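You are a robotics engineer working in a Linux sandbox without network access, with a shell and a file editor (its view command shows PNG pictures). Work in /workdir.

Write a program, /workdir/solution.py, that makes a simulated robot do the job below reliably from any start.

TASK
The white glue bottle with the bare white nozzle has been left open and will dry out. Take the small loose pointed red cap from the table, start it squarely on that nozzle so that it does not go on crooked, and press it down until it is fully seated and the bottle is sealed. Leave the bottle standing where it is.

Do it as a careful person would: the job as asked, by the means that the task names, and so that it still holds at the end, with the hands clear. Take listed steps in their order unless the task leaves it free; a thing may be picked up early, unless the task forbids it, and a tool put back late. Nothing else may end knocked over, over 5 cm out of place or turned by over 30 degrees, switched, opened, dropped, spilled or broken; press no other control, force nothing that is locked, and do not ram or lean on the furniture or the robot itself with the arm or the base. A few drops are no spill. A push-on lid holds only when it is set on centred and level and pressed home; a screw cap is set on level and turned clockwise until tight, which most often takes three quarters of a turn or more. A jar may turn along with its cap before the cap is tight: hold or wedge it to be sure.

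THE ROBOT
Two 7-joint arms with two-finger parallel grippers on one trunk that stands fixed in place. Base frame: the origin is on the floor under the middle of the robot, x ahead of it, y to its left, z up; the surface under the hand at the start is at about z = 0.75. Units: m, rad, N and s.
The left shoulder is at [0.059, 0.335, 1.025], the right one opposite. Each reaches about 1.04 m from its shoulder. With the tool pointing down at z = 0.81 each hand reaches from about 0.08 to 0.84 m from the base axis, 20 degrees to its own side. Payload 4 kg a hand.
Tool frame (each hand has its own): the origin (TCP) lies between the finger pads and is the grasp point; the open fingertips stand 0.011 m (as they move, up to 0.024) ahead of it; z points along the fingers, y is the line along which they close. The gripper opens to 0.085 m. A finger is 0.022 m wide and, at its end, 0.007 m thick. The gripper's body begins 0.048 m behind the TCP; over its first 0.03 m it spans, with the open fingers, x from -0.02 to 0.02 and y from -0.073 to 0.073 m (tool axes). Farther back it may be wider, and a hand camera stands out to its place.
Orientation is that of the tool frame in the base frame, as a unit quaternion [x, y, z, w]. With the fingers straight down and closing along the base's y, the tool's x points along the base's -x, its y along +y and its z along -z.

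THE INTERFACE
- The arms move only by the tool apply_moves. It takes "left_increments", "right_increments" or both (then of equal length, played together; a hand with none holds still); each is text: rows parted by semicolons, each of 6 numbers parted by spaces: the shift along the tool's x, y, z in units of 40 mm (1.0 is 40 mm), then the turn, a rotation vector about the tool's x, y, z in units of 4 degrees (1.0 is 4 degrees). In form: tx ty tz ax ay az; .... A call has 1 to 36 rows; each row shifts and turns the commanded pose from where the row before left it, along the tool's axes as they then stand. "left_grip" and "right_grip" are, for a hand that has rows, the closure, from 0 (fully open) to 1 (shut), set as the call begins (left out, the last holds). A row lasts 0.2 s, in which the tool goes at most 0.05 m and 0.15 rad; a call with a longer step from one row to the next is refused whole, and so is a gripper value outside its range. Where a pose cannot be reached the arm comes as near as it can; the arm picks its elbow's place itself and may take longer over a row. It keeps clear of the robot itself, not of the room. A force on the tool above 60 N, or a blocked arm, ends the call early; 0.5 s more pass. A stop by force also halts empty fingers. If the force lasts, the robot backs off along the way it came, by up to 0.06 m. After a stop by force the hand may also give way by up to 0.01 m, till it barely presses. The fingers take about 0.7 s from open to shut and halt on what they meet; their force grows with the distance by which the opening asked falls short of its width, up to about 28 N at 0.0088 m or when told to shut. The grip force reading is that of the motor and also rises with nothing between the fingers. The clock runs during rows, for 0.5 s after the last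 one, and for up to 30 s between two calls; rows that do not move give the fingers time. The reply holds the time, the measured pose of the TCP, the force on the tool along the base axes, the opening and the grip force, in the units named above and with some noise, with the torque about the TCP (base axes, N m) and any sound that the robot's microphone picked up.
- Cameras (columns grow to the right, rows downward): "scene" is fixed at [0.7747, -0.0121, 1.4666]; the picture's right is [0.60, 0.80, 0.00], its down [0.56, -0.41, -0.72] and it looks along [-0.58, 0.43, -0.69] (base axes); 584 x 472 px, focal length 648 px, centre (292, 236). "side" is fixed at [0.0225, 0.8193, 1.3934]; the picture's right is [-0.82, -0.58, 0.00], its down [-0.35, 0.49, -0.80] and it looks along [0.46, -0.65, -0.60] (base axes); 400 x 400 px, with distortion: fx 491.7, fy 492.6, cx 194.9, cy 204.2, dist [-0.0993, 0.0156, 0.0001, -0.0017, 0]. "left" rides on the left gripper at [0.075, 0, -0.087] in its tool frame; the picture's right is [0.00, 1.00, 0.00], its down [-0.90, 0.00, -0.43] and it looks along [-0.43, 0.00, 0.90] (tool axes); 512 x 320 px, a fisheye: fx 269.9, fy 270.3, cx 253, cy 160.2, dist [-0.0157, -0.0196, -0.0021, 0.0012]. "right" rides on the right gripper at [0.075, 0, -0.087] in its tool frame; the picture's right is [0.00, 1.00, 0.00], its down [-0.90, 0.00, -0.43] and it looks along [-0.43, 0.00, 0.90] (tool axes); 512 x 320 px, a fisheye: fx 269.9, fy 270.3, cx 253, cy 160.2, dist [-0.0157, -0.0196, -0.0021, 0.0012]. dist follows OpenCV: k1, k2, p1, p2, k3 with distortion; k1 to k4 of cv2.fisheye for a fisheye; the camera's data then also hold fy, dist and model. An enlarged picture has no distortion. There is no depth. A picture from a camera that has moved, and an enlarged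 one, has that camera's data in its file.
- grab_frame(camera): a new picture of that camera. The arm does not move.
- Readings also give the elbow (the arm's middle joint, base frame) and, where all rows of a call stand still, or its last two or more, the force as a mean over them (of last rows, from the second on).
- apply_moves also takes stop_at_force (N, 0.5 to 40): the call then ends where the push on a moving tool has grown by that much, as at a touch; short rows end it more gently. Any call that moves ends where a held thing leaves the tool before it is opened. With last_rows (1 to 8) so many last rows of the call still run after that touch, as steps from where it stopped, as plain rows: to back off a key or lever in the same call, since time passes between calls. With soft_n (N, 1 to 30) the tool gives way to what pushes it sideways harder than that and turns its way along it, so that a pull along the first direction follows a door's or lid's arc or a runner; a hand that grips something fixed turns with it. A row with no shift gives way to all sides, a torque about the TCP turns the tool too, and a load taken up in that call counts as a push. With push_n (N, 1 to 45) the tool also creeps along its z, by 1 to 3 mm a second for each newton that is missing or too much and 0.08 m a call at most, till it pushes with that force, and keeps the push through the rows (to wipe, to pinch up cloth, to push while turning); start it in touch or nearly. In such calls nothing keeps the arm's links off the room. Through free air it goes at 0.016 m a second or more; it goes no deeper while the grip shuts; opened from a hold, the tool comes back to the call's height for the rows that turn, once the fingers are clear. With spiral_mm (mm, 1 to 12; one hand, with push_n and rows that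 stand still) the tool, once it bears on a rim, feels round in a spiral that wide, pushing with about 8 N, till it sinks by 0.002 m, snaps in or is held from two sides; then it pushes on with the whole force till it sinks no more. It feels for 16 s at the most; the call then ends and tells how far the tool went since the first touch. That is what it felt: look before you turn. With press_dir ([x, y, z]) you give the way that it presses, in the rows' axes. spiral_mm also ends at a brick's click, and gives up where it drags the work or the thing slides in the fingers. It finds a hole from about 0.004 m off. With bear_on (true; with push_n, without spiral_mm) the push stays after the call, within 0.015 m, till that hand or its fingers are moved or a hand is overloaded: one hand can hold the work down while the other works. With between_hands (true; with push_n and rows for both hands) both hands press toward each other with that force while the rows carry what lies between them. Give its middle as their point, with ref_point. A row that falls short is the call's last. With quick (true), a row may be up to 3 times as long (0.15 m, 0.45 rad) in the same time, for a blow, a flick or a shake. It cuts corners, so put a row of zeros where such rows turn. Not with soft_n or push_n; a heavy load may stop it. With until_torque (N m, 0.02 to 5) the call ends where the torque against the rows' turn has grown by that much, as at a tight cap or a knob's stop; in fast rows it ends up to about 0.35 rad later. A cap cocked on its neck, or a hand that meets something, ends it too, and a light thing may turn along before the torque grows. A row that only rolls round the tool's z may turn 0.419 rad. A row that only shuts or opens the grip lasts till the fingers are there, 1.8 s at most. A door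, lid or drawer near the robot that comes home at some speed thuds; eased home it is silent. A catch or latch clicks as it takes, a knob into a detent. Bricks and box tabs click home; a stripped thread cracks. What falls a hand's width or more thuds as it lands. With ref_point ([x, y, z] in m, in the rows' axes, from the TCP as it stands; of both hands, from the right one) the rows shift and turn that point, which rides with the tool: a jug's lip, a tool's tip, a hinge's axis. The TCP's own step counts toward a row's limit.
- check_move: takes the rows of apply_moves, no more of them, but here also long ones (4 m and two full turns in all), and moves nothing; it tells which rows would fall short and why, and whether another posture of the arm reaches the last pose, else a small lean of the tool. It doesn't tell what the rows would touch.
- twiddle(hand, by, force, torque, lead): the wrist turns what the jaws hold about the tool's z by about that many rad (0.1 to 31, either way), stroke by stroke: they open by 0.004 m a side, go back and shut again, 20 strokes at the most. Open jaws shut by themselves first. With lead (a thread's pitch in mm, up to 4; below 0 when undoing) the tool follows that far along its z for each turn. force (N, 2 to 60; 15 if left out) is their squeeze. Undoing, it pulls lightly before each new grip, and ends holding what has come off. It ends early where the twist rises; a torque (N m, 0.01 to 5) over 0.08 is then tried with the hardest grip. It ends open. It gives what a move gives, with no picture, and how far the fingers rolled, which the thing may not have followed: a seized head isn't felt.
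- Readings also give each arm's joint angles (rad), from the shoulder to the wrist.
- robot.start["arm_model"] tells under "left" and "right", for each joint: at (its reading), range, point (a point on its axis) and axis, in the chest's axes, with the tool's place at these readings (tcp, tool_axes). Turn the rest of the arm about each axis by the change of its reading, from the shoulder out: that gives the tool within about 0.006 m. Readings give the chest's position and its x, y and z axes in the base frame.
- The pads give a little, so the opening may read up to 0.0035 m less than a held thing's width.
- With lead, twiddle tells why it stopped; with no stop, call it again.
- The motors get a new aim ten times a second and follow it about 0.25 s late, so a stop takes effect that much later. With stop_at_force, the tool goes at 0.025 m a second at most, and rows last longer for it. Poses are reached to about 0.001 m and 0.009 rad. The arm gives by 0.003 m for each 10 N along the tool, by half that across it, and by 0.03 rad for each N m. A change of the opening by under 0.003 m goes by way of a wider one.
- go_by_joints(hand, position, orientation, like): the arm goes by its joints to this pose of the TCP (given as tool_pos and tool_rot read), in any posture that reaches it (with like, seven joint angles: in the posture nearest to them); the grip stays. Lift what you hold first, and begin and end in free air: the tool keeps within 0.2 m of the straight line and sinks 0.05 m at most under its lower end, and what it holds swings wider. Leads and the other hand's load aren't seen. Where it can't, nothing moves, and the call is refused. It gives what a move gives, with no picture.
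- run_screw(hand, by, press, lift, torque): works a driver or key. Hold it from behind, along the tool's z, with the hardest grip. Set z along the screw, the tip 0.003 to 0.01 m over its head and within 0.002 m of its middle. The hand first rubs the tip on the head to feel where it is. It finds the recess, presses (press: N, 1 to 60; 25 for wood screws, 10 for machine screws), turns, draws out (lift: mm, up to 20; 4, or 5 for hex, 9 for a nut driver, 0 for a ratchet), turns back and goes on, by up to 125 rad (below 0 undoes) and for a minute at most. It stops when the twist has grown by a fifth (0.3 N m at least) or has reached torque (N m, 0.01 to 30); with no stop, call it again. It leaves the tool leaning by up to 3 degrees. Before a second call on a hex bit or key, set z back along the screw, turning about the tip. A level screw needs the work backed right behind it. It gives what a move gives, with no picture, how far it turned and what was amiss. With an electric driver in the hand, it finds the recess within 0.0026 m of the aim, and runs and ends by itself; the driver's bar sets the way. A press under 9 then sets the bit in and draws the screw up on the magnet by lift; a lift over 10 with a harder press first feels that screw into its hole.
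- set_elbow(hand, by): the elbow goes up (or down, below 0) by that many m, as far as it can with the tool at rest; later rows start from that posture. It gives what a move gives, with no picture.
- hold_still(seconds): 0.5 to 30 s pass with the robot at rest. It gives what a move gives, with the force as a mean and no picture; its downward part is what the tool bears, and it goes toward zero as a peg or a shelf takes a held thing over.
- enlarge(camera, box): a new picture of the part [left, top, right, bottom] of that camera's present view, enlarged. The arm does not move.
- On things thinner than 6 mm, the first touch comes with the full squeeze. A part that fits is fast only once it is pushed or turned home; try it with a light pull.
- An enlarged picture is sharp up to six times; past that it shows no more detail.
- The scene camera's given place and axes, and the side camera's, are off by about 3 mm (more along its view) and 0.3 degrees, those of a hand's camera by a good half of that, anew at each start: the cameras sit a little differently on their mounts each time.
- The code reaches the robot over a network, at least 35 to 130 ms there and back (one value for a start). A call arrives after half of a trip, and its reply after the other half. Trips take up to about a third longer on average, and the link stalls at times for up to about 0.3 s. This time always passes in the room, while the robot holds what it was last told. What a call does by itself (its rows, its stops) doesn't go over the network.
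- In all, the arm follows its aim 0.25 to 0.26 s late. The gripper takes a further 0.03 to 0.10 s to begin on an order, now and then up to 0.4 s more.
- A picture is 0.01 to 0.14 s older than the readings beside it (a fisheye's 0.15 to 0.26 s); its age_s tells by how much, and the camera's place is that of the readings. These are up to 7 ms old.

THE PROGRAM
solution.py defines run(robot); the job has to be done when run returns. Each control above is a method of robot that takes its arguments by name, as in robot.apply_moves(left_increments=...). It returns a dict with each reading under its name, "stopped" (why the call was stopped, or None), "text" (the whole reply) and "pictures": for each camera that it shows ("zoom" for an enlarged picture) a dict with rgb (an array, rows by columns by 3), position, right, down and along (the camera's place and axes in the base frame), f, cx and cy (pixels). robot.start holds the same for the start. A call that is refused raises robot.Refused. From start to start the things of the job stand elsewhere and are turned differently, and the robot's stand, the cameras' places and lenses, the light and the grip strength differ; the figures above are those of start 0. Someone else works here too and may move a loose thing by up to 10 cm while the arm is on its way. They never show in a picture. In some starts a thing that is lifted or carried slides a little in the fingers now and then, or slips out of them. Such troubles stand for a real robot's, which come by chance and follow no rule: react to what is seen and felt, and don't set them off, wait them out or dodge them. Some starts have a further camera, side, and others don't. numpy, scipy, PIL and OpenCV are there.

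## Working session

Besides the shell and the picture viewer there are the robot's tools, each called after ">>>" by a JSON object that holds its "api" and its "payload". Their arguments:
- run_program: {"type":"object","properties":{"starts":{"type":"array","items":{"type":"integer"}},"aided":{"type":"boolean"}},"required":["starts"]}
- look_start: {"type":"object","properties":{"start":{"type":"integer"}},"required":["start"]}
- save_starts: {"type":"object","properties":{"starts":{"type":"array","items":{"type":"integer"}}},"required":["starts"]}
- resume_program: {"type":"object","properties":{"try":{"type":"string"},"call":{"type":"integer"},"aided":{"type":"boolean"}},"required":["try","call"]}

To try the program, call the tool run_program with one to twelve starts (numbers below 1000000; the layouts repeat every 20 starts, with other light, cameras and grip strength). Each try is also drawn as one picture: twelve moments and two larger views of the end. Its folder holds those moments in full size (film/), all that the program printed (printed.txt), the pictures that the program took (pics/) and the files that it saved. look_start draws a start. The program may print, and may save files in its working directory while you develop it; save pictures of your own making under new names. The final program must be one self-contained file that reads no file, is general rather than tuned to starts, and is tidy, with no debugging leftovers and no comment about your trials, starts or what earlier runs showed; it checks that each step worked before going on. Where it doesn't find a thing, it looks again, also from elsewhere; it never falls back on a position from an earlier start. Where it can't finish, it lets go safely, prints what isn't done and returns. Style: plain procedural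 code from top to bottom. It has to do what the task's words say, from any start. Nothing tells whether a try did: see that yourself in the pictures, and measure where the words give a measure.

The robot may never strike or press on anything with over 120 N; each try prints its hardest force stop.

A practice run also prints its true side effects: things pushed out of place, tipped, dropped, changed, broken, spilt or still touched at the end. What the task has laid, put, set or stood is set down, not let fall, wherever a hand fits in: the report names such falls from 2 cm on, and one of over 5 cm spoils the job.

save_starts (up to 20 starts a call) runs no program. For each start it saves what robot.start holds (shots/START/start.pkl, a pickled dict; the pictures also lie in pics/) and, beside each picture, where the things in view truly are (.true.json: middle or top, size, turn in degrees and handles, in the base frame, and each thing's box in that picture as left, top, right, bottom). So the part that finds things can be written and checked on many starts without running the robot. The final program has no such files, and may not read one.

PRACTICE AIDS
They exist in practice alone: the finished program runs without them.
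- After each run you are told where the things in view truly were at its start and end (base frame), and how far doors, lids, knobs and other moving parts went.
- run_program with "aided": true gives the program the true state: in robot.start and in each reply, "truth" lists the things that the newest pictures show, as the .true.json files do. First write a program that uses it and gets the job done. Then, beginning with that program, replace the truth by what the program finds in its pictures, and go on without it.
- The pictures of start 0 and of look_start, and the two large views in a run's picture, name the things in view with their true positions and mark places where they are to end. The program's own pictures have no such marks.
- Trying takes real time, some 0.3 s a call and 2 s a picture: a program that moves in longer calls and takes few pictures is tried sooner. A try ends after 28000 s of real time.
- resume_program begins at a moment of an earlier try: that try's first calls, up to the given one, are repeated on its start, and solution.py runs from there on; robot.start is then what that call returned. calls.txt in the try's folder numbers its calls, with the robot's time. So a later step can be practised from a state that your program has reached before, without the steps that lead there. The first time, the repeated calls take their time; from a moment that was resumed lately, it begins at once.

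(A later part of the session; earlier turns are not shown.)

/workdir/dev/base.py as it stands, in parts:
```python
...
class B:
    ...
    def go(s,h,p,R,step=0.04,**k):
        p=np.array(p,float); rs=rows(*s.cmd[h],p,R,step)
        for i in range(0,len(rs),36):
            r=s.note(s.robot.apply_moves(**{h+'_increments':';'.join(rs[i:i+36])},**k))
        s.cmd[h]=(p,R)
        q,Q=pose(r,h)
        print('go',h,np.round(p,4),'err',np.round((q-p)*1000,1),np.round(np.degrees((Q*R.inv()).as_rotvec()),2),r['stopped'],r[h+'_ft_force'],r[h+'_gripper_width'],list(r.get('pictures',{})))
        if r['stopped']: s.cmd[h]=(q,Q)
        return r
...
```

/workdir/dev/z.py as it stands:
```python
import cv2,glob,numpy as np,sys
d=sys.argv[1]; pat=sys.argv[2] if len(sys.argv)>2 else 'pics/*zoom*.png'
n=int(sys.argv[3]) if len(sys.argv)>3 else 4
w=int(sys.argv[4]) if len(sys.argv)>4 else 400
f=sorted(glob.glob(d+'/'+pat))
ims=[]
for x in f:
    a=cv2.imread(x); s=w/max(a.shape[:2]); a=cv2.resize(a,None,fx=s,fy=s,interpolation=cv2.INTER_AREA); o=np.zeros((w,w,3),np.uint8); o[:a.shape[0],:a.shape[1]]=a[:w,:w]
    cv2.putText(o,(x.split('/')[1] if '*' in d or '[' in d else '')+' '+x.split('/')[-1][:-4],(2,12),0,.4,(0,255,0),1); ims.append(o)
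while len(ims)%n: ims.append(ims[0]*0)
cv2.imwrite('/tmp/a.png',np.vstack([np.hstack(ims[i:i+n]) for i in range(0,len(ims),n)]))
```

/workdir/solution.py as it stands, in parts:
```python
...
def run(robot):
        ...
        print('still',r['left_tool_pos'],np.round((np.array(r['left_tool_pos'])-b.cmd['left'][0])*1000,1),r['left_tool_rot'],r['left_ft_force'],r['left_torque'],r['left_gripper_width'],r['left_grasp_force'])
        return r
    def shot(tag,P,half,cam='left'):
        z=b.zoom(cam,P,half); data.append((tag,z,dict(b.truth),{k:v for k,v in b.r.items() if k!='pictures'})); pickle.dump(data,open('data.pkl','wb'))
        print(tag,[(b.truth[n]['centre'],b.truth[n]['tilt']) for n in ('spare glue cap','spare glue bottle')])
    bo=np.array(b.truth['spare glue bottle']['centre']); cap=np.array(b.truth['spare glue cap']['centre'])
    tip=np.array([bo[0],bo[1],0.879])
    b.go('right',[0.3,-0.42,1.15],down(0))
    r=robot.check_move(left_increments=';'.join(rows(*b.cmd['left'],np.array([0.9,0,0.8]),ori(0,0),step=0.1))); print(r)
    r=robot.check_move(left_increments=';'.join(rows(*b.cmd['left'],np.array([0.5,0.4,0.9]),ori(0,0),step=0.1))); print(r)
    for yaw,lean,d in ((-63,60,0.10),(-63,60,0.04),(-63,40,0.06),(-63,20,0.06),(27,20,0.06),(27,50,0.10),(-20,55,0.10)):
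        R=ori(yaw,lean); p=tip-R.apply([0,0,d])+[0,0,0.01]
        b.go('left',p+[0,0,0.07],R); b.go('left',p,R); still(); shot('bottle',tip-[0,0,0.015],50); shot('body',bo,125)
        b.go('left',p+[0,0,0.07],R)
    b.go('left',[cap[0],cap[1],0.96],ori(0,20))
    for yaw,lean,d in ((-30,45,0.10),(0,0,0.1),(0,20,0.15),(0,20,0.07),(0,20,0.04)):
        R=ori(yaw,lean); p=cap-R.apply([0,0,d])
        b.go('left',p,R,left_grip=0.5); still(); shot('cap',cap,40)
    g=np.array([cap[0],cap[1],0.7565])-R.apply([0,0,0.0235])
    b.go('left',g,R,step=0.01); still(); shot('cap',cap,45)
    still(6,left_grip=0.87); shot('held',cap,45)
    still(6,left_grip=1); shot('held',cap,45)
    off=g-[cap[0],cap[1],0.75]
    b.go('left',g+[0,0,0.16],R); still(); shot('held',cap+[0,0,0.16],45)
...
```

>>> {"api": "run_program", "payload": {"starts": [0], "aided": true}}

```text
start 0: the program ran to its end; ended at 95 s after 129 calls; force stops 0; side effects: none; picture: runs/004_start0/film.png
truly, at the start (base frame, m): spare glue bottle middle [0.443, 0.293, 0.814], turned 27.0 degrees; spare glue cap middle [0.39, 0.55, 0.763], turned 90.0 degrees; paste cap middle [0.572, 0.465, 0.765], turned 112.0 degrees; clear key middle [0.561, 0.369, 0.803], slid to -0.0 (shut 0.0, open 0.006); count key middle [0.561, 0.346, 0.804], slid to -0.0 (shut 0.0, open 0.006); tape roll middle [0.66, 0.606, 0.802], turned to -0.0 degrees (shut 0.0, open 360.0); tape dispenser middle [0.642, 0.605, 0.782], turned -178.0 degrees; ink pad middle [0.61, 0.035, 0.758], turned 90.0 degrees; batch card middle [0.588, 0.195, 0.75], turned -118.0 degrees; paper paste bottle middle [0.625, 0.486, 0.765], turned 112.0 degrees; tally counter middle [0.565, 0.355, 0.773], turned 90.0 degrees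; rubber stamp middle [0.655, 0.122, 0.789], turned 152.0 degrees; pen cap middle [0.643, 0.648, 0.757], turned 89.0 degrees; ballpoint pen middle [0.697, 0.653, 0.755], turned 89.0 degrees; clear plastic bag middle [0.674, 0.768, 0.772]; banded pouch stack middle [0.698, 0.754, 0.774], turned 90.0 degrees
truly, at the end (base frame, m): spare glue bottle middle [0.443, 0.293, 0.814], turned 27.0 degrees; clear key middle [0.561, 0.369, 0.803], slid to -0.0 (shut 0.0, open 0.006); count key middle [0.561, 0.346, 0.804], slid to -0.0 (shut 0.0, open 0.006); tally counter middle [0.565, 0.355, 0.773], turned 90.0 degrees; paste cap middle [0.572, 0.465, 0.765], turned 112.0 degrees; paper paste bottle middle [0.625, 0.486, 0.765], turned 112.0 degrees; spare glue cap middle [0.39, 0.55, 0.763], turned 90.0 degrees; batch card middle [0.588, 0.195, 0.75], turned -118.0 degrees; tape roll middle [0.66, 0.606, 0.802], turned to -0.0 degrees (shut 0.0, open 360.0); tape dispenser middle [0.642, 0.605, 0.782], turned -178.0 degrees; rubber stamp middle [0.655, 0.122, 0.789], turned 152.0 degrees; banded sleeve middle [0.854, 0.263, 0.787]; banded sleeve middle [0.854, 0.263, 0.789]; bundle's top sleeve middle [0.856, 0.262, 0.79]; ink pad middle [0.61, 0.035, 0.758], turned 90.0 degrees; green rubber band middle [0.863, 0.266, 0.781]
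truly, parts that move: clear key slides from 0 (shut) to 6 (open) mm: -0 at the start, -0 to -0 on the way, -0 at the end; count key slides from 0 (shut) to 6 (open) mm: -0 at the start, -0 to -0 on the way, -0 at the end; tape roll turns from 0 (shut) to 360 (open) degrees: -0 at the start, -0 to -0 on the way, -0 at the end
 -0.7, -0.4] 0.0429 []
still [0.5304, 0.3757, 1.03] [95.4 82.7 82.4] [-0.426, 0.902, 0.072, 0.009] [-0.1, 0.1, -0.4] [-0.03, -0.03, 0.02] 0.0429 0.1
{'position': array([0.4869, 0.3057, 1.1105]), 'right': array([-0.7701,  0.6262,  0.1219]), 'down': array([0.5939, 0.6339, 0.4955]), 'along': array([ 0.233 ,  0.4539, -0.8601]), 'f': 1099.6, 'cx': 270.6, 'cy': 761.2, 'age_s': 0.205, 'rgb': (512, 512, 3)} [200, 0, 300, 100]
seated [([0.39, 0.55, 0.763], 0), ([0.443, 0.293, 0.814], 0)]
go left [0.4037 0.3702 1.009 ] err [66.5 36.6 95.7] [-0.23 17.26 51.27] None [0.1, -0.3, -0.8] 0.0429 []
go left [0.4037 0.3702 0.939 ] err [46.2 24.3 98.6] [-0.51 17.43 51.35] None [-0.3, -0.6, -1.1] 0.0429 []
still [0.4501, 0.3947, 1.0375] [46.4 24.5 98.5] [0.044, 0.915, -0.118, 0.383] [-0.1, 0.5, -0.2] [-0.01, -0.01, -0.01] 0.0429 0.1
{'position': array([0.3374, 0.4154, 1.0432]), 'right': array([ 0.17  ,  0.9686, -0.1813]), 'down': array([0.3359, 0.116 , 0.9347]), 'along': array([ 0.9264, -0.2198, -0.3057]), 'f': 1035.6, 'cx': 656.0, 'cy': 789.4, 'age_s': 0.227, 'rgb': (512, 512, 3)} [123, 0, 213, 90]
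seated [([0.39, 0.55, 0.763], 0), ([0.443, 0.293, 0.814], 0)]
go left [0.4273 0.3239 0.979 ] err [83.7 66.3 83.6] [-0.09 17.93 51.38] None [0.2, -0.4, -0.3] 0.0429 []
go left [0.4273 0.3239 0.909 ] err [65.7 59.  85.5] [-0.45 17.53 51.34] None [0.4, -0.3, 0.6] 0.0429 []
still [0.4931, 0.3826, 0.9946] [65.8 58.7 85.6] [0.044, 0.915, -0.118, 0.383] [-0.5, 1.0, -0.3] [-0.03, 0.01, -0.01] 0.0429 0.0
{'position': array([0.3803, 0.4031, 1.0004]), 'right': array([ 0.1701,  0.9686, -0.1813]), 'down': array([0.3356, 0.116 , 0.9348]), 'along': array([ 0.9265, -0.22  , -0.3053]), 'f': 922.5, 'cx': 774.2, 'cy': 762.0, 'age_s': 0.224, 'rgb': (512, 512, 3)} [90, 0, 180, 90]
seated [([0.39, 0.55, 0.763], 0), ([0.443, 0.293, 0.814], 0)]
{'position': array([ 0.7747, -0.0121,  1.4666]), 'right': array([0.5959, 0.803 , 0.    ]), 'down': array([ 0.5579, -0.414 , -0.7193]), 'along': array([-0.5776,  0.4287, -0.6947]), 'f': 1020.2, 'cx': 155.1, 'cy': 265.9, 'age_s': 0.081, 'rgb': (472, 584, 3)} [229, 67, 529, 367]
robot [([0.39, 0.55, 0.763], 0), ([0.443, 0.293, 0.814], 0)]
{'position': array([0.0225, 0.8193, 1.3934]), 'right': array([-0.8171, -0.5765,  0.    ]), 'down': array([-0.3466,  0.4913, -0.799 ]), 'along': array([ 0.4606, -0.6529, -0.6013]), 'f': 641.8, 'cx': 255.0, 'cy': 186.6, 'age_s': 0.099, 'rgb': (400, 400, 3)} [4, 64, 304, 364]
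robot [([0.39, 0.55, 0.763], 0), ([0.443, 0.293, 0.814], 0)]
```

```bash
cd /workdir; d=$(ls -d runs/* | tail -1); ls $d; grep -v "^{'position" $d/printed.txt | grep -v "^right_" | cut -c1-1500 | (head -4; echo; tail -62); python3 dev/z.py $d 'pics/*zoom*.png' 7 280
```

```text
calls.txt
data.pkl
film
film.png
pics
printed.txt
solution.py
go right [ 0.3  -0.42  1.15] err [-0.7 -1.1 -0.8] [ 0.34 -0.11  0.11] None [-0.5, 0.4, 0.4] 0.085 []
{'stopped': None, 'text': 'left hand would fall short: row 6, 7, 8 (row 6: joint 7 at its end (1 is at the shoulder); short by 0.06 m and 0.0 rad; no clear posture reaches the last pose from here)', 'left hand would fall short': 'row 6, 7, 8 (row 6: joint 7 at its end (1 is at the shoulder); short by 0.06 m and 0.0 rad; no clear posture reaches the last pose from here)', 'truth': [{'name': 'spare glue bottle', 'centre': [0.443, 0.293, 0.814], 'size': [0.057, 0.03, 0.129], 'yaw': 27.0, 'tilt': 0, 'foot_top_z': [0.75, 0.879]}, {'name': 'spare glue cap', 'centre': [0.39, 0.55, 0.763], 'size': [0.017, 0.017, 0.025], 'yaw': 90.0, 'tilt': 0, 'foot_top_z': [0.75, 0.775]}, {'name': 'paste cap', 'centre': [0.572, 0.465, 0.765], 'size': [0.017, 0.017, 0.025], 'yaw': 112.0, 'tilt': 90, 'foot_top_z': [0.756, 0.773]}, {'name': 'clear key', 'centre': [0.561, 0.369, 0.803], 'moves': 'slides', 'axis': [0.0, 0.0, -1.0], 'now': -0.0, 'shut_open': [0.0, 0.006]}, {'name': 'count key', 'centre': [0.561, 0.346, 0.804], 'moves': 'slides', 'axis': [0.0, 0.0, -1.0], 'now': -0.0, 'shut_open': [0.0, 0.006]}, {'name': 'tape roll', 'centre': [0.66, 0.606, 0.802], 'moves': 'turns', 'axis': [0.04, -1.0, 0.0], 'pivot': [0.66, 0.606, 0.802], 'now': -0.0, 'shut_open': [0.0, 360.0]}, {'name': 'tape dispenser', 'centre': [0.642, 0.605, 0.782], 'size': [0.135, 0.054, 0.064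], 'yaw': -178.0, 'tilt': 0, 'foot_top_z': [0.75, 0.814]}, {'name': 'paper paste bottle', 'centre': [0.625, 0.486, 0.765], 'size': [0.057, 0.0
{'stopped': None, 'text': 'every row is in reach', 'every row is in reach': '', 'truth': [{'name': 'spare glue bottle', 'centre': [0.443, 0.293, 0.814], 'size': [0.057, 0.03, 0.129], 'yaw': 27.0, 'tilt': 0, 'foot_top_z': [0.75, 0.879]}, {'name': 'spare glue cap', 'centre': [0.39, 0.55, 0.763], 'size': [0.017, 0.017, 0.025], 'yaw': 90.0, 'tilt': 0, 'foot_top_z': [0.75, 0.775]}, {'name': 'paste cap', 'centre': [0.572, 0.465, 0.765], 'size': [0.017, 0.017, 0.025], 'yaw': 112.0, 'tilt': 90, 'foot_top_z': [0.756, 0.773]}, {'name': 'clear key', 'centre': [0.561, 0.369, 0.803], 'moves': 'slides', 'axis': [0.0, 0.0, -1.0], 'now': -0.0, 'shut_open': [0.0, 0.006]}, {'name': 'count key', 'centre': [0.561, 0.346, 0.804], 'moves': 'slides', 'axis': [0.0, 0.0, -1.0], 'now': -0.0, 'shut_open': [0.0, 0.006]}, {'name': 'tape roll', 'centre': [0.66, 0.606, 0.802], 'moves': 'turns', 'axis': [0.04, -1.0, 0.0], 'pivot': [0.66, 0.606, 0.802], 'now': -0.0, 'shut_open': [0.0, 360.0]}, {'name': 'tape dispenser', 'centre': [0.642, 0.605, 0.782], 'size': [0.135, 0.054, 0.064], 'yaw': -178.0, 'tilt': 0, 'foot_top_z': [0.75, 0.814]}, {'name': 'paper paste bottle', 'centre': [0.625, 0.486, 0.765], 'size': [0.057, 0.03, 0.129], 'yaw': 112.0, 'tilt': 90, 'foot_top_z': [0.75, 0.78]}, {'name': 'tally counter', 'centre': [0.565, 0.355, 0.773], 'size': [0.07, 0.07, 0.046], 'yaw': 90.0, 'tilt': 0, 'foot_top_z': [0.75, 0.796]}, {'name': 'pen cap', 'centre': [0.643, 0.648, 0.757], 'size': [0.013, 0.012, 0.042], 'y
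go left [0.4037 0.3702 1.009 ] err [0.6 0.3 0.3] [-0.02  0.09  0.16] None [-0.4, 0.5, -0.5] 0.0851 []

071, 0.008] [-0.8, 0.3, -1.1] [-0.03, -0.01, 0.02] 0.0424 0.0
cap [([0.39, 0.55, 0.763], 0), ([0.443, 0.293, 0.814], 0)]
go left [0.3763 0.55   0.8006] err [-113.9  -80.   134.1] [-0.6  17.7  51.37] None [0.1, -0.3, 0.5] 0.0424 []
still [0.2625, 0.4701, 0.9348] [-113.8  -79.9  134.2] [-0.425, 0.902, 0.071, 0.008] [0.0, 0.4, 0.1] [0.0, 0.0, 0.02] 0.0424 0.1
cap [([0.39, 0.55, 0.763], 0), ([0.443, 0.293, 0.814], 0)]
go left [0.382  0.55   0.7786] err [-123.3  -77.2  133.7] [-0.46 17.71 51.29] None [-0.2, 0.2, -0.3] 0.0424 []
still [0.2588, 0.4727, 0.9125] [-123.2  -77.3  133.9] [-0.425, 0.902, 0.071, 0.008] [0.8, -0.4, 0.1] [0.02, 0.01, -0.01] 0.0424 0.1
cap [([0.39, 0.55, 0.763], 0), ([0.443, 0.293, 0.814], 0)]
still [0.2588, 0.4727, 0.9125] [-123.2  -77.3  133.9] [-0.425, 0.902, 0.07, 0.009] [0.0, -0.2, 1.4] [0.0, 0.0, 0.01] 0.0105 0.1
held [([0.39, 0.55, 0.763], 0), ([0.443, 0.293, 0.814], 0)]
still [0.2588, 0.4727, 0.9125] [-123.2  -77.3  133.9] [-0.425, 0.902, 0.07, 0.009] [0.0, -0.4, 0.2] [-0.01, -0.01, 0.0] 0.0 22.5
held [([0.39, 0.55, 0.763], 0), ([0.443, 0.293, 0.814], 0)]
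go left [0.382  0.55   0.9386] err [-84.9 -57.  127.6] [-0.34 17.7  51.3 ] None [0.3, 0.3, -0.5] 0.0 []
still [0.297, 0.4927, 1.0669] [-85.  -57.3 128.3] [-0.425, 0.902, 0.07, 0.008] [0.4, 0.4, -0.4] [-0.03, 0.0, -0.02] 0.0 22.8
held [([0.39, 0.55, 0.763], 0), ([0.443, 0.293, 0.814], 0)]
go left [0.435  0.293  0.9376] err [93.3 78.2 80.9] [-0.23 17.82 51.33] None [-0.8, 0.1, -0.9] 0.0 []
still [0.5279, 0.3716, 1.0187] [92.9 78.6 81.1] [-0.425, 0.902, 0.07, 0.008] [-0.4, 0.5, 0.1] [0.01, 0.0, 0.0] 0.0 22.5
both [([0.39, 0.55, 0.763], 0), ([0.443, 0.293, 0.814], 0)]
go left [0.435  0.293  0.9156] err [86.6 76.3 81.4] [-0.58 17.71 51.27] None [-0.3, 0.3, 0.4] 0.0 []
still [0.5216, 0.3693, 0.997] [86.6 76.3 81.4] [-0.425, 0.902, 0.07, 0.008] [-0.7, 0.3, -0.5] [0.0, 0.03, -0.01] 0.0 22.3
both [([0.39, 0.55, 0.763], 0), ([0.443, 0.293, 0.814], 0)]
go left [0.435  0.293  0.8996] err [83.6 74.5 82.2] [-0.58 17.71 51.27] None [-0.4, 0.0, 0.2] 0.0 []
still [0.5186, 0.3679, 0.9822] [83.6 74.9 82.6] [-0.425, 0.902, 0.07, 0.008] [0.1, 0.7, 0.5] [0.01, -0.01, -0.03] 0.0 22.1
both [([0.39, 0.55, 0.763], 0), ([0.443, 0.293, 0.814], 0)]
go left [0.435  0.293  0.8776] err [78.3 72.5 84.5] [-0.46 17.71 51.29] None [-0.6, -0.1, 0.2] 0.0 []
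time_s: 80.8
left_tool_pos: [0.5133, 0.3655, 0.9621]
left_tool_rot: [-0.425, 0.902, 0.071, 0.008]
left_ft_force: [-0.6, -0.1, 0.2]
left_torque: [0.01, -0.04, 0.0]
left_gripper_width: 0.0
left_grasp_force: 22.6
left_joint angles: [0.742, 1.19, 1.923, 1.592, -1.045, 1.801, -3.005]
left_elbow: [0.3585, 0.0754, 1.1758]
left joints allow a turn about the tool's z of: [6.283, -0.175]
chest position: [-0.0001, -0.0, 1.0248]
chest axes: [[1.0, 0.0, 0.0], [0.0, 1.0, 0.0], [0.0, 0.0, 1.0]]
still [0.5134, 0.3655, 0.9622] [78.4 72.5 84.6] [-0.425, 0.902, 0.07, 0.008] [-0.7, 0.8, -0.2] [-0.01, 0.0, 0.03] 0.0 22.9
both [([0.39, 0.55, 0.763], 0), ([0.443, 0.293, 0.814], 0)]
still [0.5133, 0.3655, 0.9622] [78.3 72.5 84.6] [-0.425, 0.902, 0.07, 0.008] [0.0, 0.3, 0.1] [0.0, 0.03, 0.01] 0.0429 0.0
go left [0.435  0.293  0.9476] err [95.3 82.9 83.1] [-0.37 17.58 51.4 ] None [0.4, -0.7, -0.4] 0.0429 []
still [0.5304, 0.3757, 1.03] [95.4 82.7 82.4] [-0.426, 0.902, 0.072, 0.009] [-0.1, 0.1, -0.4] [-0.03, -0.03, 0.02] 0.0429 0.1
seated [([0.39, 0.55, 0.763], 0), ([0.443, 0.293, 0.814], 0)]
go left [0.4037 0.3702 1.009 ] err [66.5 36.6 95.7] [-0.23 17.26 51.27] None [0.1, -0.3, -0.8] 0.0429 []
go left [0.4037 0.3702 0.939 ] err [46.2 24.3 98.6] [-0.51 17.43 51.35] None [-0.3, -0.6, -1.1] 0.0429 []
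still [0.4501, 0.3947, 1.0375] [46.4 24.5 98.5] [0.044, 0.915, -0.118, 0.383] [-0.1, 0.5, -0.2] [-0.01, -0.01, -0.01] 0.0429 0.1
seated [([0.39, 0.55, 0.763], 0), ([0.443, 0.293, 0.814], 0)]
go left [0.4273 0.3239 0.979 ] err [83.7 66.3 83.6] [-0.09 17.93 51.38] None [0.2, -0.4, -0.3] 0.0429 []
go left [0.4273 0.3239 0.909 ] err [65.7 59.  85.5] [-0.45 17.53 51.34] None [0.4, -0.3, 0.6] 0.0429 []
still [0.4931, 0.3826, 0.9946] [65.8 58.7 85.6] [0.044, 0.915, -0.118, 0.383] [-0.5, 1.0, -0.3] [-0.03, 0.01, -0.01] 0.0429 0.0
seated [([0.39, 0.55, 0.763], 0), ([0.443, 0.293, 0.814], 0)]
robot [([0.39, 0.55, 0.763], 0), ([0.443, 0.293, 0.814], 0)]
robot [([0.39, 0.55, 0.763], 0), ([0.443, 0.293, 0.814], 0)]
```

View /tmp/a.png

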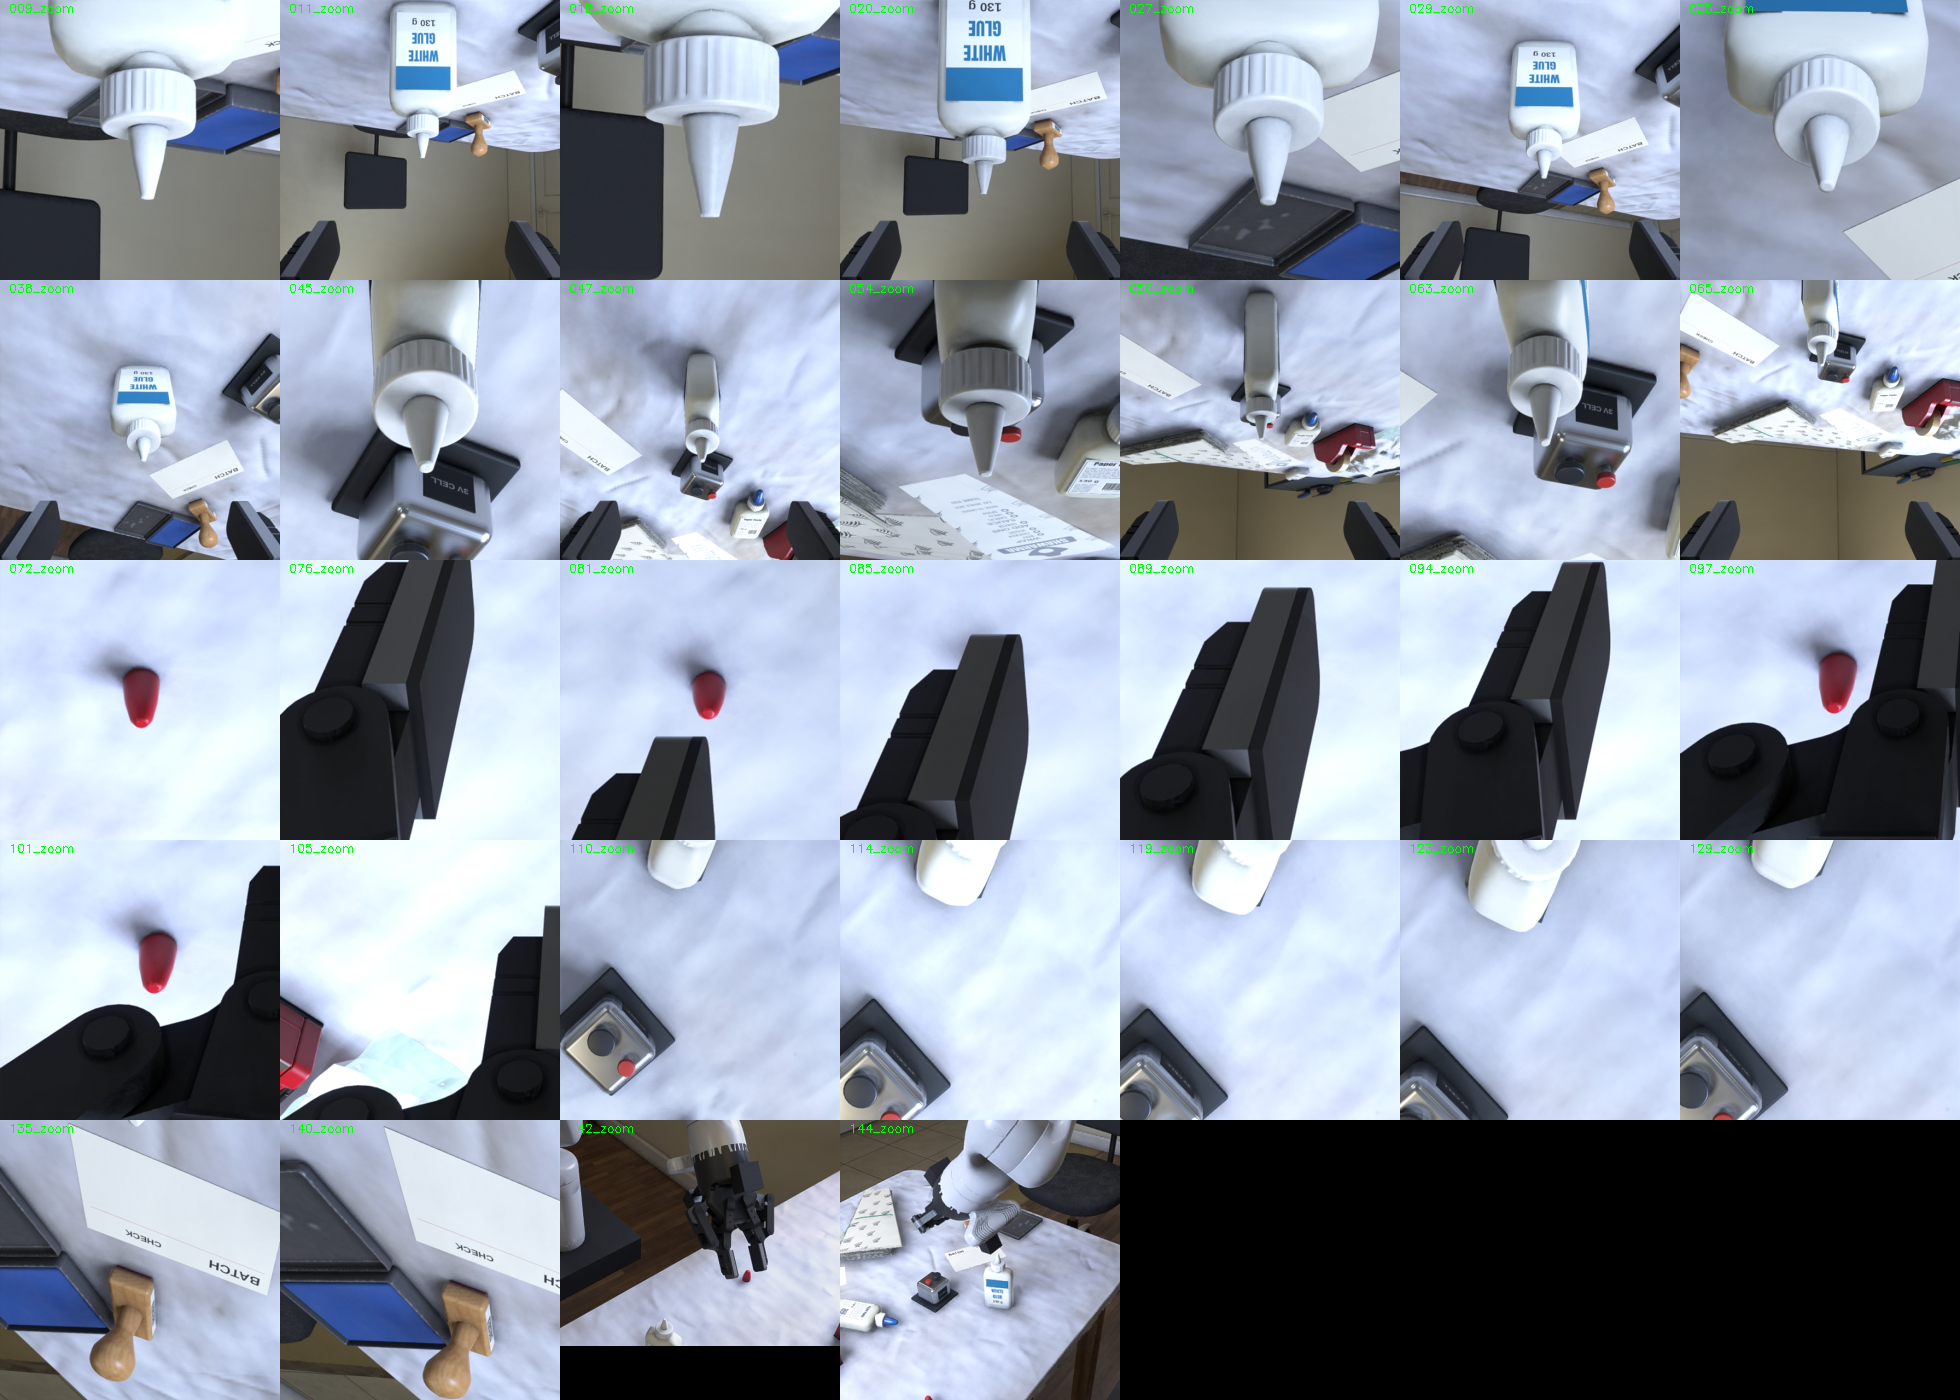

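```bash
cd /workdir; d=runs/004_start0; grep -E "^go" $d/printed.txt | cut -c1-150 | head -26; cat $d/calls.txt | sed -n 48,62p; python3 -c "
import pickle
D=pickle.load(open('$d/data.pkl','rb'))
for t,z,tr,r in D[:17:2]: print(t,r['left_joint angles'],[ (k,v) for k,v in r.items() if 'allow' in k or 'short' in k][1:], r.keys() if t=='cap' else '')
"
```

```text
go right [ 0.3  -0.42  1.15] err [-0.7 -1.1 -0.8] [ 0.34 -0.11  0.11] None [-0.5, 0.4, 0.4] 0.085 []
go left [0.4037 0.3702 1.009 ] err [0.6 0.3 0.3] [-0.02  0.09  0.16] None [-0.4, 0.5, -0.5] 0.0851 []
go left [0.4037 0.3702 0.939 ] err [-0.6 -0.7 -0.3] [-0.27  0.06  0.04] None [0.4, -0.7, 0.7] 0.0851 []
go left [0.4037 0.3702 1.009 ] err [-0.4 -1.  -0.5] [ 0.18  0.2  -0.07] None [-0.2, 0.2, 0.5] 0.0851 []
go left [0.4273 0.3239 0.979 ] err [ 0.3 -0.3 -0.2] [-0.07  0.17 -0.19] None [-0.5, 0.7, 0.3] 0.0851 []
go left [0.4273 0.3239 0.909 ] err [ 0.3 -1.2 -3. ] [-0.33  0.03 -0.15] None [0.1, -0.7, 0.0] 0.0851 []
go left [0.4273 0.3239 0.979 ] err [ 1.  -0.4 -3.1] [ 0.21  0.25 -0.02] None [-0.1, -0.5, -0.4] 0.0851 []
go left [0.4255 0.3274 1.005 ] err [ 1.   1.  -0.9] [ 0.03 -0.03  0.17] None [-0.3, -0.5, 0.0] 0.0851 []
go left [0.4255 0.3274 0.935 ] err [0.5 1.9 0.8] [-0.14 -0.1   0.1 ] None [0.7, 0.2, 0.8] 0.0851 []
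go left [0.4255 0.3274 1.005 ] err [0.1 0.5 2.7] [ 0.12 -0.08  0.2 ] None [-0.5, 0.2, -0.6] 0.0851 []
go left [0.4337 0.3113 1.0154] err [0.4 0.3 1.5] [-0.25 -0.12  0.01] None [-0.2, 0.9, -0.4] 0.0851 []
go left [0.4337 0.3113 0.9454] err [-0.5 -0.5 -0.1] [ 0.01 -0.12  0.09] None [0.2, -0.7, -0.4] 0.0851 []
go left [0.4337 0.3113 1.0154] err [ 0.2  1.8 -0.9] [ 0.1  -0.18  0.11] None [-0.9, 0.1, -0.2] 0.0851 []
go left [0.4247 0.2837 1.0154] err [-0.   0.2  0.7] [0.49 0.09 0.11] None [0.4, 0.5, 0.1] 0.0851 []
go left [0.4247 0.2837 0.9454] err [-0.7  0.4  0.1] [ 0.37  0.2  -0.04] None [-0.6, -0.3, -0.9] 0.0851 []
go left [0.4247 0.2837 1.0154] err [-1.6 -1.2  0.4] [ 0.06  0.12 -0.21] None [0.2, 0.2, -0.1] 0.0851 []
go left [0.3747 0.2582 1.0233] err [-1.   0.8  0.3] [ 0.11  0.01 -0.14] None [0.0, 0.1, -1.1] 0.0851 []
go left [0.3747 0.2582 0.9533] err [-1.3 -1.5  0.2] [0.22 0.03 0.16] None [0.9, 0.0, 0.2] 0.0851 []
go left [0.3747 0.2582 1.0233] err [-0.7  1.4 -1.1] [-0.03  0.39 -0.05] None [-0.3, 0.1, 1.1] 0.0851 []
go left [0.366  0.321  1.0164] err [  6.5 -49.8   5.3] [ 0.13  4.17 37.06] None [0.6, -0.5, 0.3] 0.0851 []
go left [0.366  0.321  0.9464] err [  6.6 -49.7  74.4] [ 0.08  4.17 37.16] None [-0.5, 0.0, 0.0] 0.0851 []
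go left [0.366  0.321  1.0164] err [ 11.8 -48.8  76.4] [-0.1   4.63 36.9 ] None [0.2, 0.3, 0.1] 0.0851 []
go left [0.39 0.55 0.96] err [-135.9  -84.2   82. ] [-0.23  4.34 36.9 ] None [0.3, -0.4, 0.2] 0.0851 []
go left [0.3288 0.5854 0.8337] err [-114.4 -125.6  149.2] [-0.63 17.73 51.34] None [0.1, 0.2, -0.1] 0.0424 []
go left [0.39  0.55  0.863] err [-105.5  -60.1  126.2] [-0.48 17.74 51.54] None [-0.6, -0.3, 0.2] 0.0424 []
go left [0.3387 0.55   0.904 ] err [-71.5 -95.5 140.5] [-0.44 17.36 51.12] None [0.4, 0.3, -0.3] 0.0424 []
48 39.3 s enlarge
49 39.4 s grab_frame
50 39.5 s enlarge
51 40.6 s apply_moves
52 41.8 s apply_moves
53 42.6 s apply_moves
54 43.6 s apply_moves
55 43.7 s grab_frame
56 43.8 s enlarge
57 43.9 s grab_frame
58 44.0 s enlarge
59 45.1 s apply_moves
60 46.8 s apply_moves
61 48.4 s apply_moves
62 49.4 s apply_moves
bottle [-0.707, 0.571, 0.267, 2.157, -1.025, 1.379, -0.33] [("left joints allow a turn about the tool's z of", [5.934, -2.967])] 
bottle [-0.606, 0.641, 0.206, 2.225, -1.183, 1.258, -0.251] [("left joints allow a turn about the tool's z of", [5.76, -2.967])] 
bottle [-0.389, 0.33, 0.232, 2.168, -0.942, 1.03, -0.763] [("left joints allow a turn about the tool's z of", [4.014, -2.443])] 
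bottle [0.014, 0.216, 0.29, 2.053, -0.534, 0.88, -1.431] [("left joints allow a turn about the tool's z of", [6.283, -1.745])] 
bottle [1.285, 1.169, 2.154, 2.194, -1.098, 1.466, -2.522] [("left joints allow a turn about the tool's z of", [6.283, -0.698])] 
bottle [1.243, 1.845, 3.065, 2.532, -1.066, 1.972, -2.395] [("left joints allow a turn about the tool's z of", [5.411, -0.524])] 
bottle [1.262, 1.492, 3.06, 2.531, -1.038, 1.864, -2.021] [("left joints allow a turn about the tool's z of", [5.236, -1.047])] 
cap [1.283, 0.52, 3.056, 2.527, -0.585, 1.141, -1.501] [("left joints allow a turn about the tool's z of", [4.538, 0.0])] dict_keys(['stopped', 'text', 'time_s', 'left_tool_pos', 'left_tool_rot', 'left_ft_force', 'left_torque', 'left_gripper_width', 'left_grasp_force', 'left_joint angles', 'left_elbow', 'right_tool_pos', 'right_tool_rot', 'right_ft_force', 'right_torque', 'right_gripper_width', 'right_grasp_force', 'right_joint angles', 'right_elbow', 'chest position', 'chest axes', 'truth', 'arm_model', "right joints allow a turn about the tool's z of", "left joints allow a turn about the tool's z of", 'left_mean force', 'right_mean force', 'taken', 'left hand out of reach, approached as far as the arm can'])
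cap [0.915, 0.785, 2.32, 2.039, -0.494, 1.55, -2.512] [("left joints allow a turn about the tool's z of", [6.283, -1.222])] dict_keys(['stopped', 'text', 'time_s', 'left_tool_pos', 'left_tool_rot', 'left_ft_force', 'left_torque', 'left_gripper_width', 'left_grasp_force', 'left_joint angles', 'left_elbow', 'right_tool_pos', 'right_tool_rot', 'right_ft_force', 'right_torque', 'right_gripper_width', 'right_grasp_force', 'right_joint angles', 'right_elbow', 'chest position', 'chest axes', 'truth', 'arm_model', "right joints allow a turn about the tool's z of", "left joints allow a turn about the tool's z of", 'left_mean force', 'right_mean force', 'taken', 'left hand out of reach, approached as far as the arm can'])
```

```bash
cd /workdir; sed -i "s/if r\['stopped'\]: s.cmd/if r['stopped'] or 'out of reach' in r['text']: print('SHORT'); s.cmd/" dev/base.py; python3 - <<'E'
s=open('solution.py').read()
s=open('dev/base.py').read()+s[s.index("Z='0 0"):]
i=s.index("    r=robot.check_move"); j=s.index("    b.go('left',[cap[0],cap[1],0.96]")
s=s[:i]+s[j:]
s=s.replace("((-30,45,0.10),(0,0,0.1)","((-20,35,0.08),(0,0,0.1)")
open('solution.py','w').write(s)
E
```

```text
(no output)
```

>>> {"api": "run_program", "payload": {"starts": [0], "aided": true}}

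```text
start 0: the program ran to its end; ended at 54 s after 71 calls; force stops 0; side effects: none; picture: runs/005_start0/film.png
truly, at the start (base frame, m): spare glue bottle middle [0.443, 0.293, 0.814], turned 27.0 degrees; spare glue cap middle [0.39, 0.55, 0.763], turned 90.0 degrees; paste cap middle [0.572, 0.465, 0.765], turned 112.0 degrees; clear key middle [0.561, 0.369, 0.803], slid to -0.0 (shut 0.0, open 0.006); count key middle [0.561, 0.346, 0.804], slid to -0.0 (shut 0.0, open 0.006); tape roll middle [0.66, 0.606, 0.802], turned to -0.0 degrees (shut 0.0, open 360.0); tape dispenser middle [0.642, 0.605, 0.782], turned -178.0 degrees; ink pad middle [0.61, 0.035, 0.758], turned 90.0 degrees; batch card middle [0.588, 0.195, 0.75], turned -118.0 degrees; paper paste bottle middle [0.625, 0.486, 0.765], turned 112.0 degrees; tally counter middle [0.565, 0.355, 0.773], turned 90.0 degrees; rubber stamp middle [0.655, 0.122, 0.789], turned 152.0 degrees; pen cap middle [0.643, 0.648, 0.757], turned 89.0 degrees; ballpoint pen middle [0.697, 0.653, 0.755], turned 89.0 degrees; clear plastic bag middle [0.674, 0.768, 0.772]; banded pouch stack middle [0.698, 0.754, 0.774], turned 90.0 degrees
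truly, at the end (base frame, m): spare glue bottle middle [0.443, 0.292, 0.814], turned 27.0 degrees; spare glue cap middle [0.443, 0.292, 0.872], turned 91.0 degrees; count key middle [0.561, 0.346, 0.804], slid to -0.0 (shut 0.0, open 0.006); clear key middle [0.561, 0.369, 0.803], slid to -0.0 (shut 0.0, open 0.006); tally counter middle [0.565, 0.355, 0.773], turned 90.0 degrees; paste cap middle [0.572, 0.465, 0.765], turned 112.0 degrees; batch card middle [0.588, 0.195, 0.75], turned -118.0 degrees; paper paste bottle middle [0.625, 0.486, 0.765], turned 112.0 degrees; rubber stamp middle [0.655, 0.122, 0.789], turned 152.0 degrees; tape dispenser middle [0.642, 0.605, 0.782], turned -178.0 degrees; tape roll middle [0.66, 0.606, 0.802], turned to -0.0 degrees (shut 0.0, open 360.0); ink pad middle [0.61, 0.035, 0.758], turned 90.0 degrees; banded sleeve middle [0.854, 0.263, 0.787]; banded sleeve middle [0.854, 0.263, 0.789]; bundle's top sleeve middle [0.856, 0.262, 0.79]; banded sleeve middle [0.857, 0.261, 0.789]
truly, parts that move: clear key slides from 0 (shut) to 6 (open) mm: -0 at the start, -0 to -0 on the way, -0 at the end; count key slides from 0 (shut) to 6 (open) mm: -0 at the start, -0 to -0 on the way, -0 at the end; tape roll turns from 0 (shut) to 360 (open) degrees: -0 at the start, -0 to -0 on the way, -0 at the end
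, -0.7, -0.2] 0.0433 []
still [0.4362, 0.2925, 0.9482] [ 1.2 -0.5  0.6] [-0.002, 0.985, 0.001, 0.175] [0.2, 0.8, 0.7] [0.03, 0.01, 0.02] 0.0433 0.0
{'position': array([0.3361, 0.2919, 1.0043]), 'right': array([-0.0041,  1.    ,  0.0013]), 'down': array([0.6987, 0.0018, 0.7154]), 'along': array([ 0.7154,  0.0038, -0.6987]), 'f': 1329.1, 'cx': 255.8, 'cy': 386.1, 'age_s': 0.23, 'rgb': (512, 512, 3)} [203, 85, 303, 185]
seated [([0.443, 0.292, 0.872], 0), ([0.443, 0.292, 0.814], 0)]
go left [0.4037 0.3702 1.009 ] err [-0.1  0.4  0.2] [ 0.05 -0.32 -0.09] None [0.0, 0.0, 0.2] 0.0433 []
go left [0.4037 0.3702 0.939 ] err [ 0.5 -0.6 -0.6] [-0.18 -0.29  0.06] None [-0.9, -0.7, 1.2] 0.0433 []
still [0.4041, 0.3699, 0.9388] [ 0.4 -0.3 -0.2] [0.452, 0.739, -0.259, 0.428] [0.4, 0.5, 1.0] [0.0, -0.02, 0.03] 0.0433 0.0
{'position': array([0.3531, 0.4703, 0.9175]), 'right': array([0.8896, 0.4566, 0.0043]), 'down': array([ 0.0322, -0.0721,  0.9969]), 'along': array([ 0.4554, -0.8867, -0.0788]), 'f': 1460.9, 'cx': 267.4, 'cy': 507.1, 'age_s': 0.206, 'rgb': (512, 512, 3)} [206, 71, 296, 161]
seated [([0.443, 0.292, 0.872], 0), ([0.443, 0.292, 0.814], 0)]
go left [0.4273 0.3239 0.979 ] err [1.1 0.  0.3] [ 0.43 -0.07  0.02] None [-0.1, -0.2, -0.2] 0.0433 []
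go left [0.4273 0.3239 0.909 ] err [-0.5 -0.1 -1.1] [ 0.03 -0.24  0.05] None [0.2, 0.0, 0.7] 0.0433 []
still [0.4269, 0.3239, 0.9082] [-0.4  0.  -0.8] [0.452, 0.739, -0.259, 0.428] [0.4, 1.0, -0.6] [0.01, 0.0, 0.0] 0.0433 0.0
{'position': array([0.3755, 0.4239, 0.8869]), 'right': array([0.8898, 0.4565, 0.004 ]), 'down': array([ 0.0323, -0.072 ,  0.9969]), 'along': array([ 0.4554, -0.8869, -0.0788]), 'f': 1494.8, 'cx': 255.8, 'cy': 325.9, 'age_s': 0.219, 'rgb': (512, 512, 3)} [208, 103, 298, 193]
seated [([0.443, 0.292, 0.872], 0), ([0.443, 0.292, 0.814], 0)]
{'position': array([ 0.7747, -0.0121,  1.4666]), 'right': array([0.5959, 0.803 , 0.    ]), 'down': array([ 0.5579, -0.414 , -0.7193]), 'along': array([-0.5776,  0.4287, -0.6947]), 'f': 1020.2, 'cx': 155.1, 'cy': 265.9, 'age_s': 0.129, 'rgb': (472, 584, 3)} [229, 67, 529, 367]
robot [([0.443, 0.292, 0.872], 0), ([0.443, 0.292, 0.814], 0)]
{'position': array([0.0225, 0.8193, 1.3934]), 'right': array([-0.8171, -0.5765,  0.    ]), 'down': array([-0.3466,  0.4913, -0.799 ]), 'along': array([ 0.4606, -0.6529, -0.6013]), 'f': 641.8, 'cx': 255.0, 'cy': 186.6, 'age_s': 0.118, 'rgb': (400, 400, 3)} [4, 64, 304, 364]
robot [([0.443, 0.292, 0.872], 0), ([0.443, 0.292, 0.814], 0)]
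```

```bash
cd /workdir; d=$(ls -d runs/* | tail -1); grep -v "^{'position" $d/printed.txt | grep -E "^(still|held|both|seated|heard|SHORT|taken)" | cut -c1-200; python3 dev/z.py $d 'pics/*zoom*.png' 6 320
```

```text
still [0.3471, 0.5658, 0.8289] [0.2 0.1 0.4] [0.166, 0.938, -0.051, 0.299] [-0.2, 0.1, 0.7] [0.03, 0.01, -0.03] 0.0424 0.0
still [0.3901, 0.5496, 0.8629] [ 0.1 -0.4 -0.1] [0.001, 1.0, -0.002, 0.002] [-0.1, 1.1, 0.9] [0.02, 0.01, 0.01] 0.0424 0.0
still [0.3386, 0.5502, 0.9028] [-0.1  0.2 -1.2] [0.001, 0.985, 0.001, 0.173] [0.5, -0.1, 0.0] [-0.03, -0.01, 0.01] 0.0429 0.0
still [0.3669, 0.5497, 0.8271] [ 0.8 -0.3 -1.7] [0.002, 0.985, 0.001, 0.173] [-0.1, 0.1, 0.1] [0.01, -0.03, 0.01] 0.0429 0.0
still [0.3778, 0.5515, 0.7992] [ 1.5  1.5 -1.4] [0.002, 0.985, 0.001, 0.173] [0.0, 0.1, -0.1] [0.01, 0.03, -0.02] 0.0429 0.0
still [0.3829, 0.5502, 0.7785] [ 0.9  0.2 -0.1] [0.002, 0.985, 0.001, 0.173] [-0.3, 1.0, -0.5] [0.01, 0.01, 0.0] 0.0424 0.1
still [0.3829, 0.5502, 0.7785] [ 0.9  0.2 -0.1] [0.002, 0.985, 0.001, 0.173] [-0.8, -0.3, -0.2] [0.01, -0.02, -0.01] 0.015 10.9
held [([0.39, 0.551, 0.764], 6), ([0.443, 0.293, 0.814], 0)]
still [0.3829, 0.5502, 0.7785] [ 0.9  0.2 -0.1] [0.002, 0.985, 0.001, 0.173] [-0.5, 0.4, 0.1] [-0.01, -0.01, 0.03] 0.015 27.9
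held [([0.39, 0.551, 0.764], 6), ([0.443, 0.293, 0.814], 0)]
still [0.382, 0.5507, 0.9392] [0.  0.7 0.6] [0.002, 0.985, 0.001, 0.173] [-0.1, 0.1, 0.0] [0.02, 0.02, 0.01] 0.015 28.0
held [([0.389, 0.551, 0.925], 6), ([0.443, 0.293, 0.814], 0)]
still [0.4329, 0.2919, 0.9386] [-2.1 -1.1  1. ] [0.001, 0.985, 0.0, 0.173] [0.1, -0.5, 0.4] [0.01, -0.01, 0.02] 0.015 27.8
both [([0.44, 0.293, 0.924], 6), ([0.443, 0.293, 0.814], 0)]
still [0.4329, 0.292, 0.9169] [-2.1 -1.   1.3] [0.001, 0.985, 0.0, 0.173] [-0.6, -0.2, -0.6] [0.03, -0.02, 0.01] 0.015 27.7
both [([0.44, 0.293, 0.902], 6), ([0.443, 0.293, 0.814], 0)]
still [0.4341, 0.2932, 0.9] [-0.9  0.2  0.4] [0.002, 0.985, 0.0, 0.173] [-0.2, -0.7, 0.0] [-0.01, 0.0, 0.0] 0.015 27.6
both [([0.441, 0.294, 0.885], 6), ([0.443, 0.293, 0.814], 0)]
heard: snap
still [0.4368, 0.2931, 0.8856] [1.8 0.1 8. ] [0.002, 0.984, -0.002, 0.178] [-4.3, -2.0, 23.7] [-0.07, 0.01, -0.08] 0.015 27.7
both [([0.444, 0.293, 0.871], 2), ([0.443, 0.293, 0.815], 0)]
still [0.4363, 0.293, 0.8861] [1.3 0.  8.5] [0.002, 0.984, -0.001, 0.177] [0.1, -0.6, -0.5] [-0.01, -0.02, -0.02] 0.0433 0.1
still [0.4362, 0.2925, 0.9482] [ 1.2 -0.5  0.6] [-0.002, 0.985, 0.001, 0.175] [0.2, 0.8, 0.7] [0.03, 0.01, 0.02] 0.0433 0.0
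seated [([0.443, 0.292, 0.872], 0), ([0.443, 0.292, 0.814], 0)]
still [0.4041, 0.3699, 0.9388] [ 0.4 -0.3 -0.2] [0.452, 0.739, -0.259, 0.428] [0.4, 0.5, 1.0] [0.0, -0.02, 0.03] 0.0433 0.0
seated [([0.443, 0.292, 0.872], 0), ([0.443, 0.292, 0.814], 0)]
still [0.4269, 0.3239, 0.9082] [-0.4  0.  -0.8] [0.452, 0.739, -0.259, 0.428] [0.4, 1.0, -0.6] [0.01, 0.0, 0.0] 0.0433 0.0
seated [([0.443, 0.292, 0.872], 0), ([0.443, 0.292, 0.814], 0)]
```

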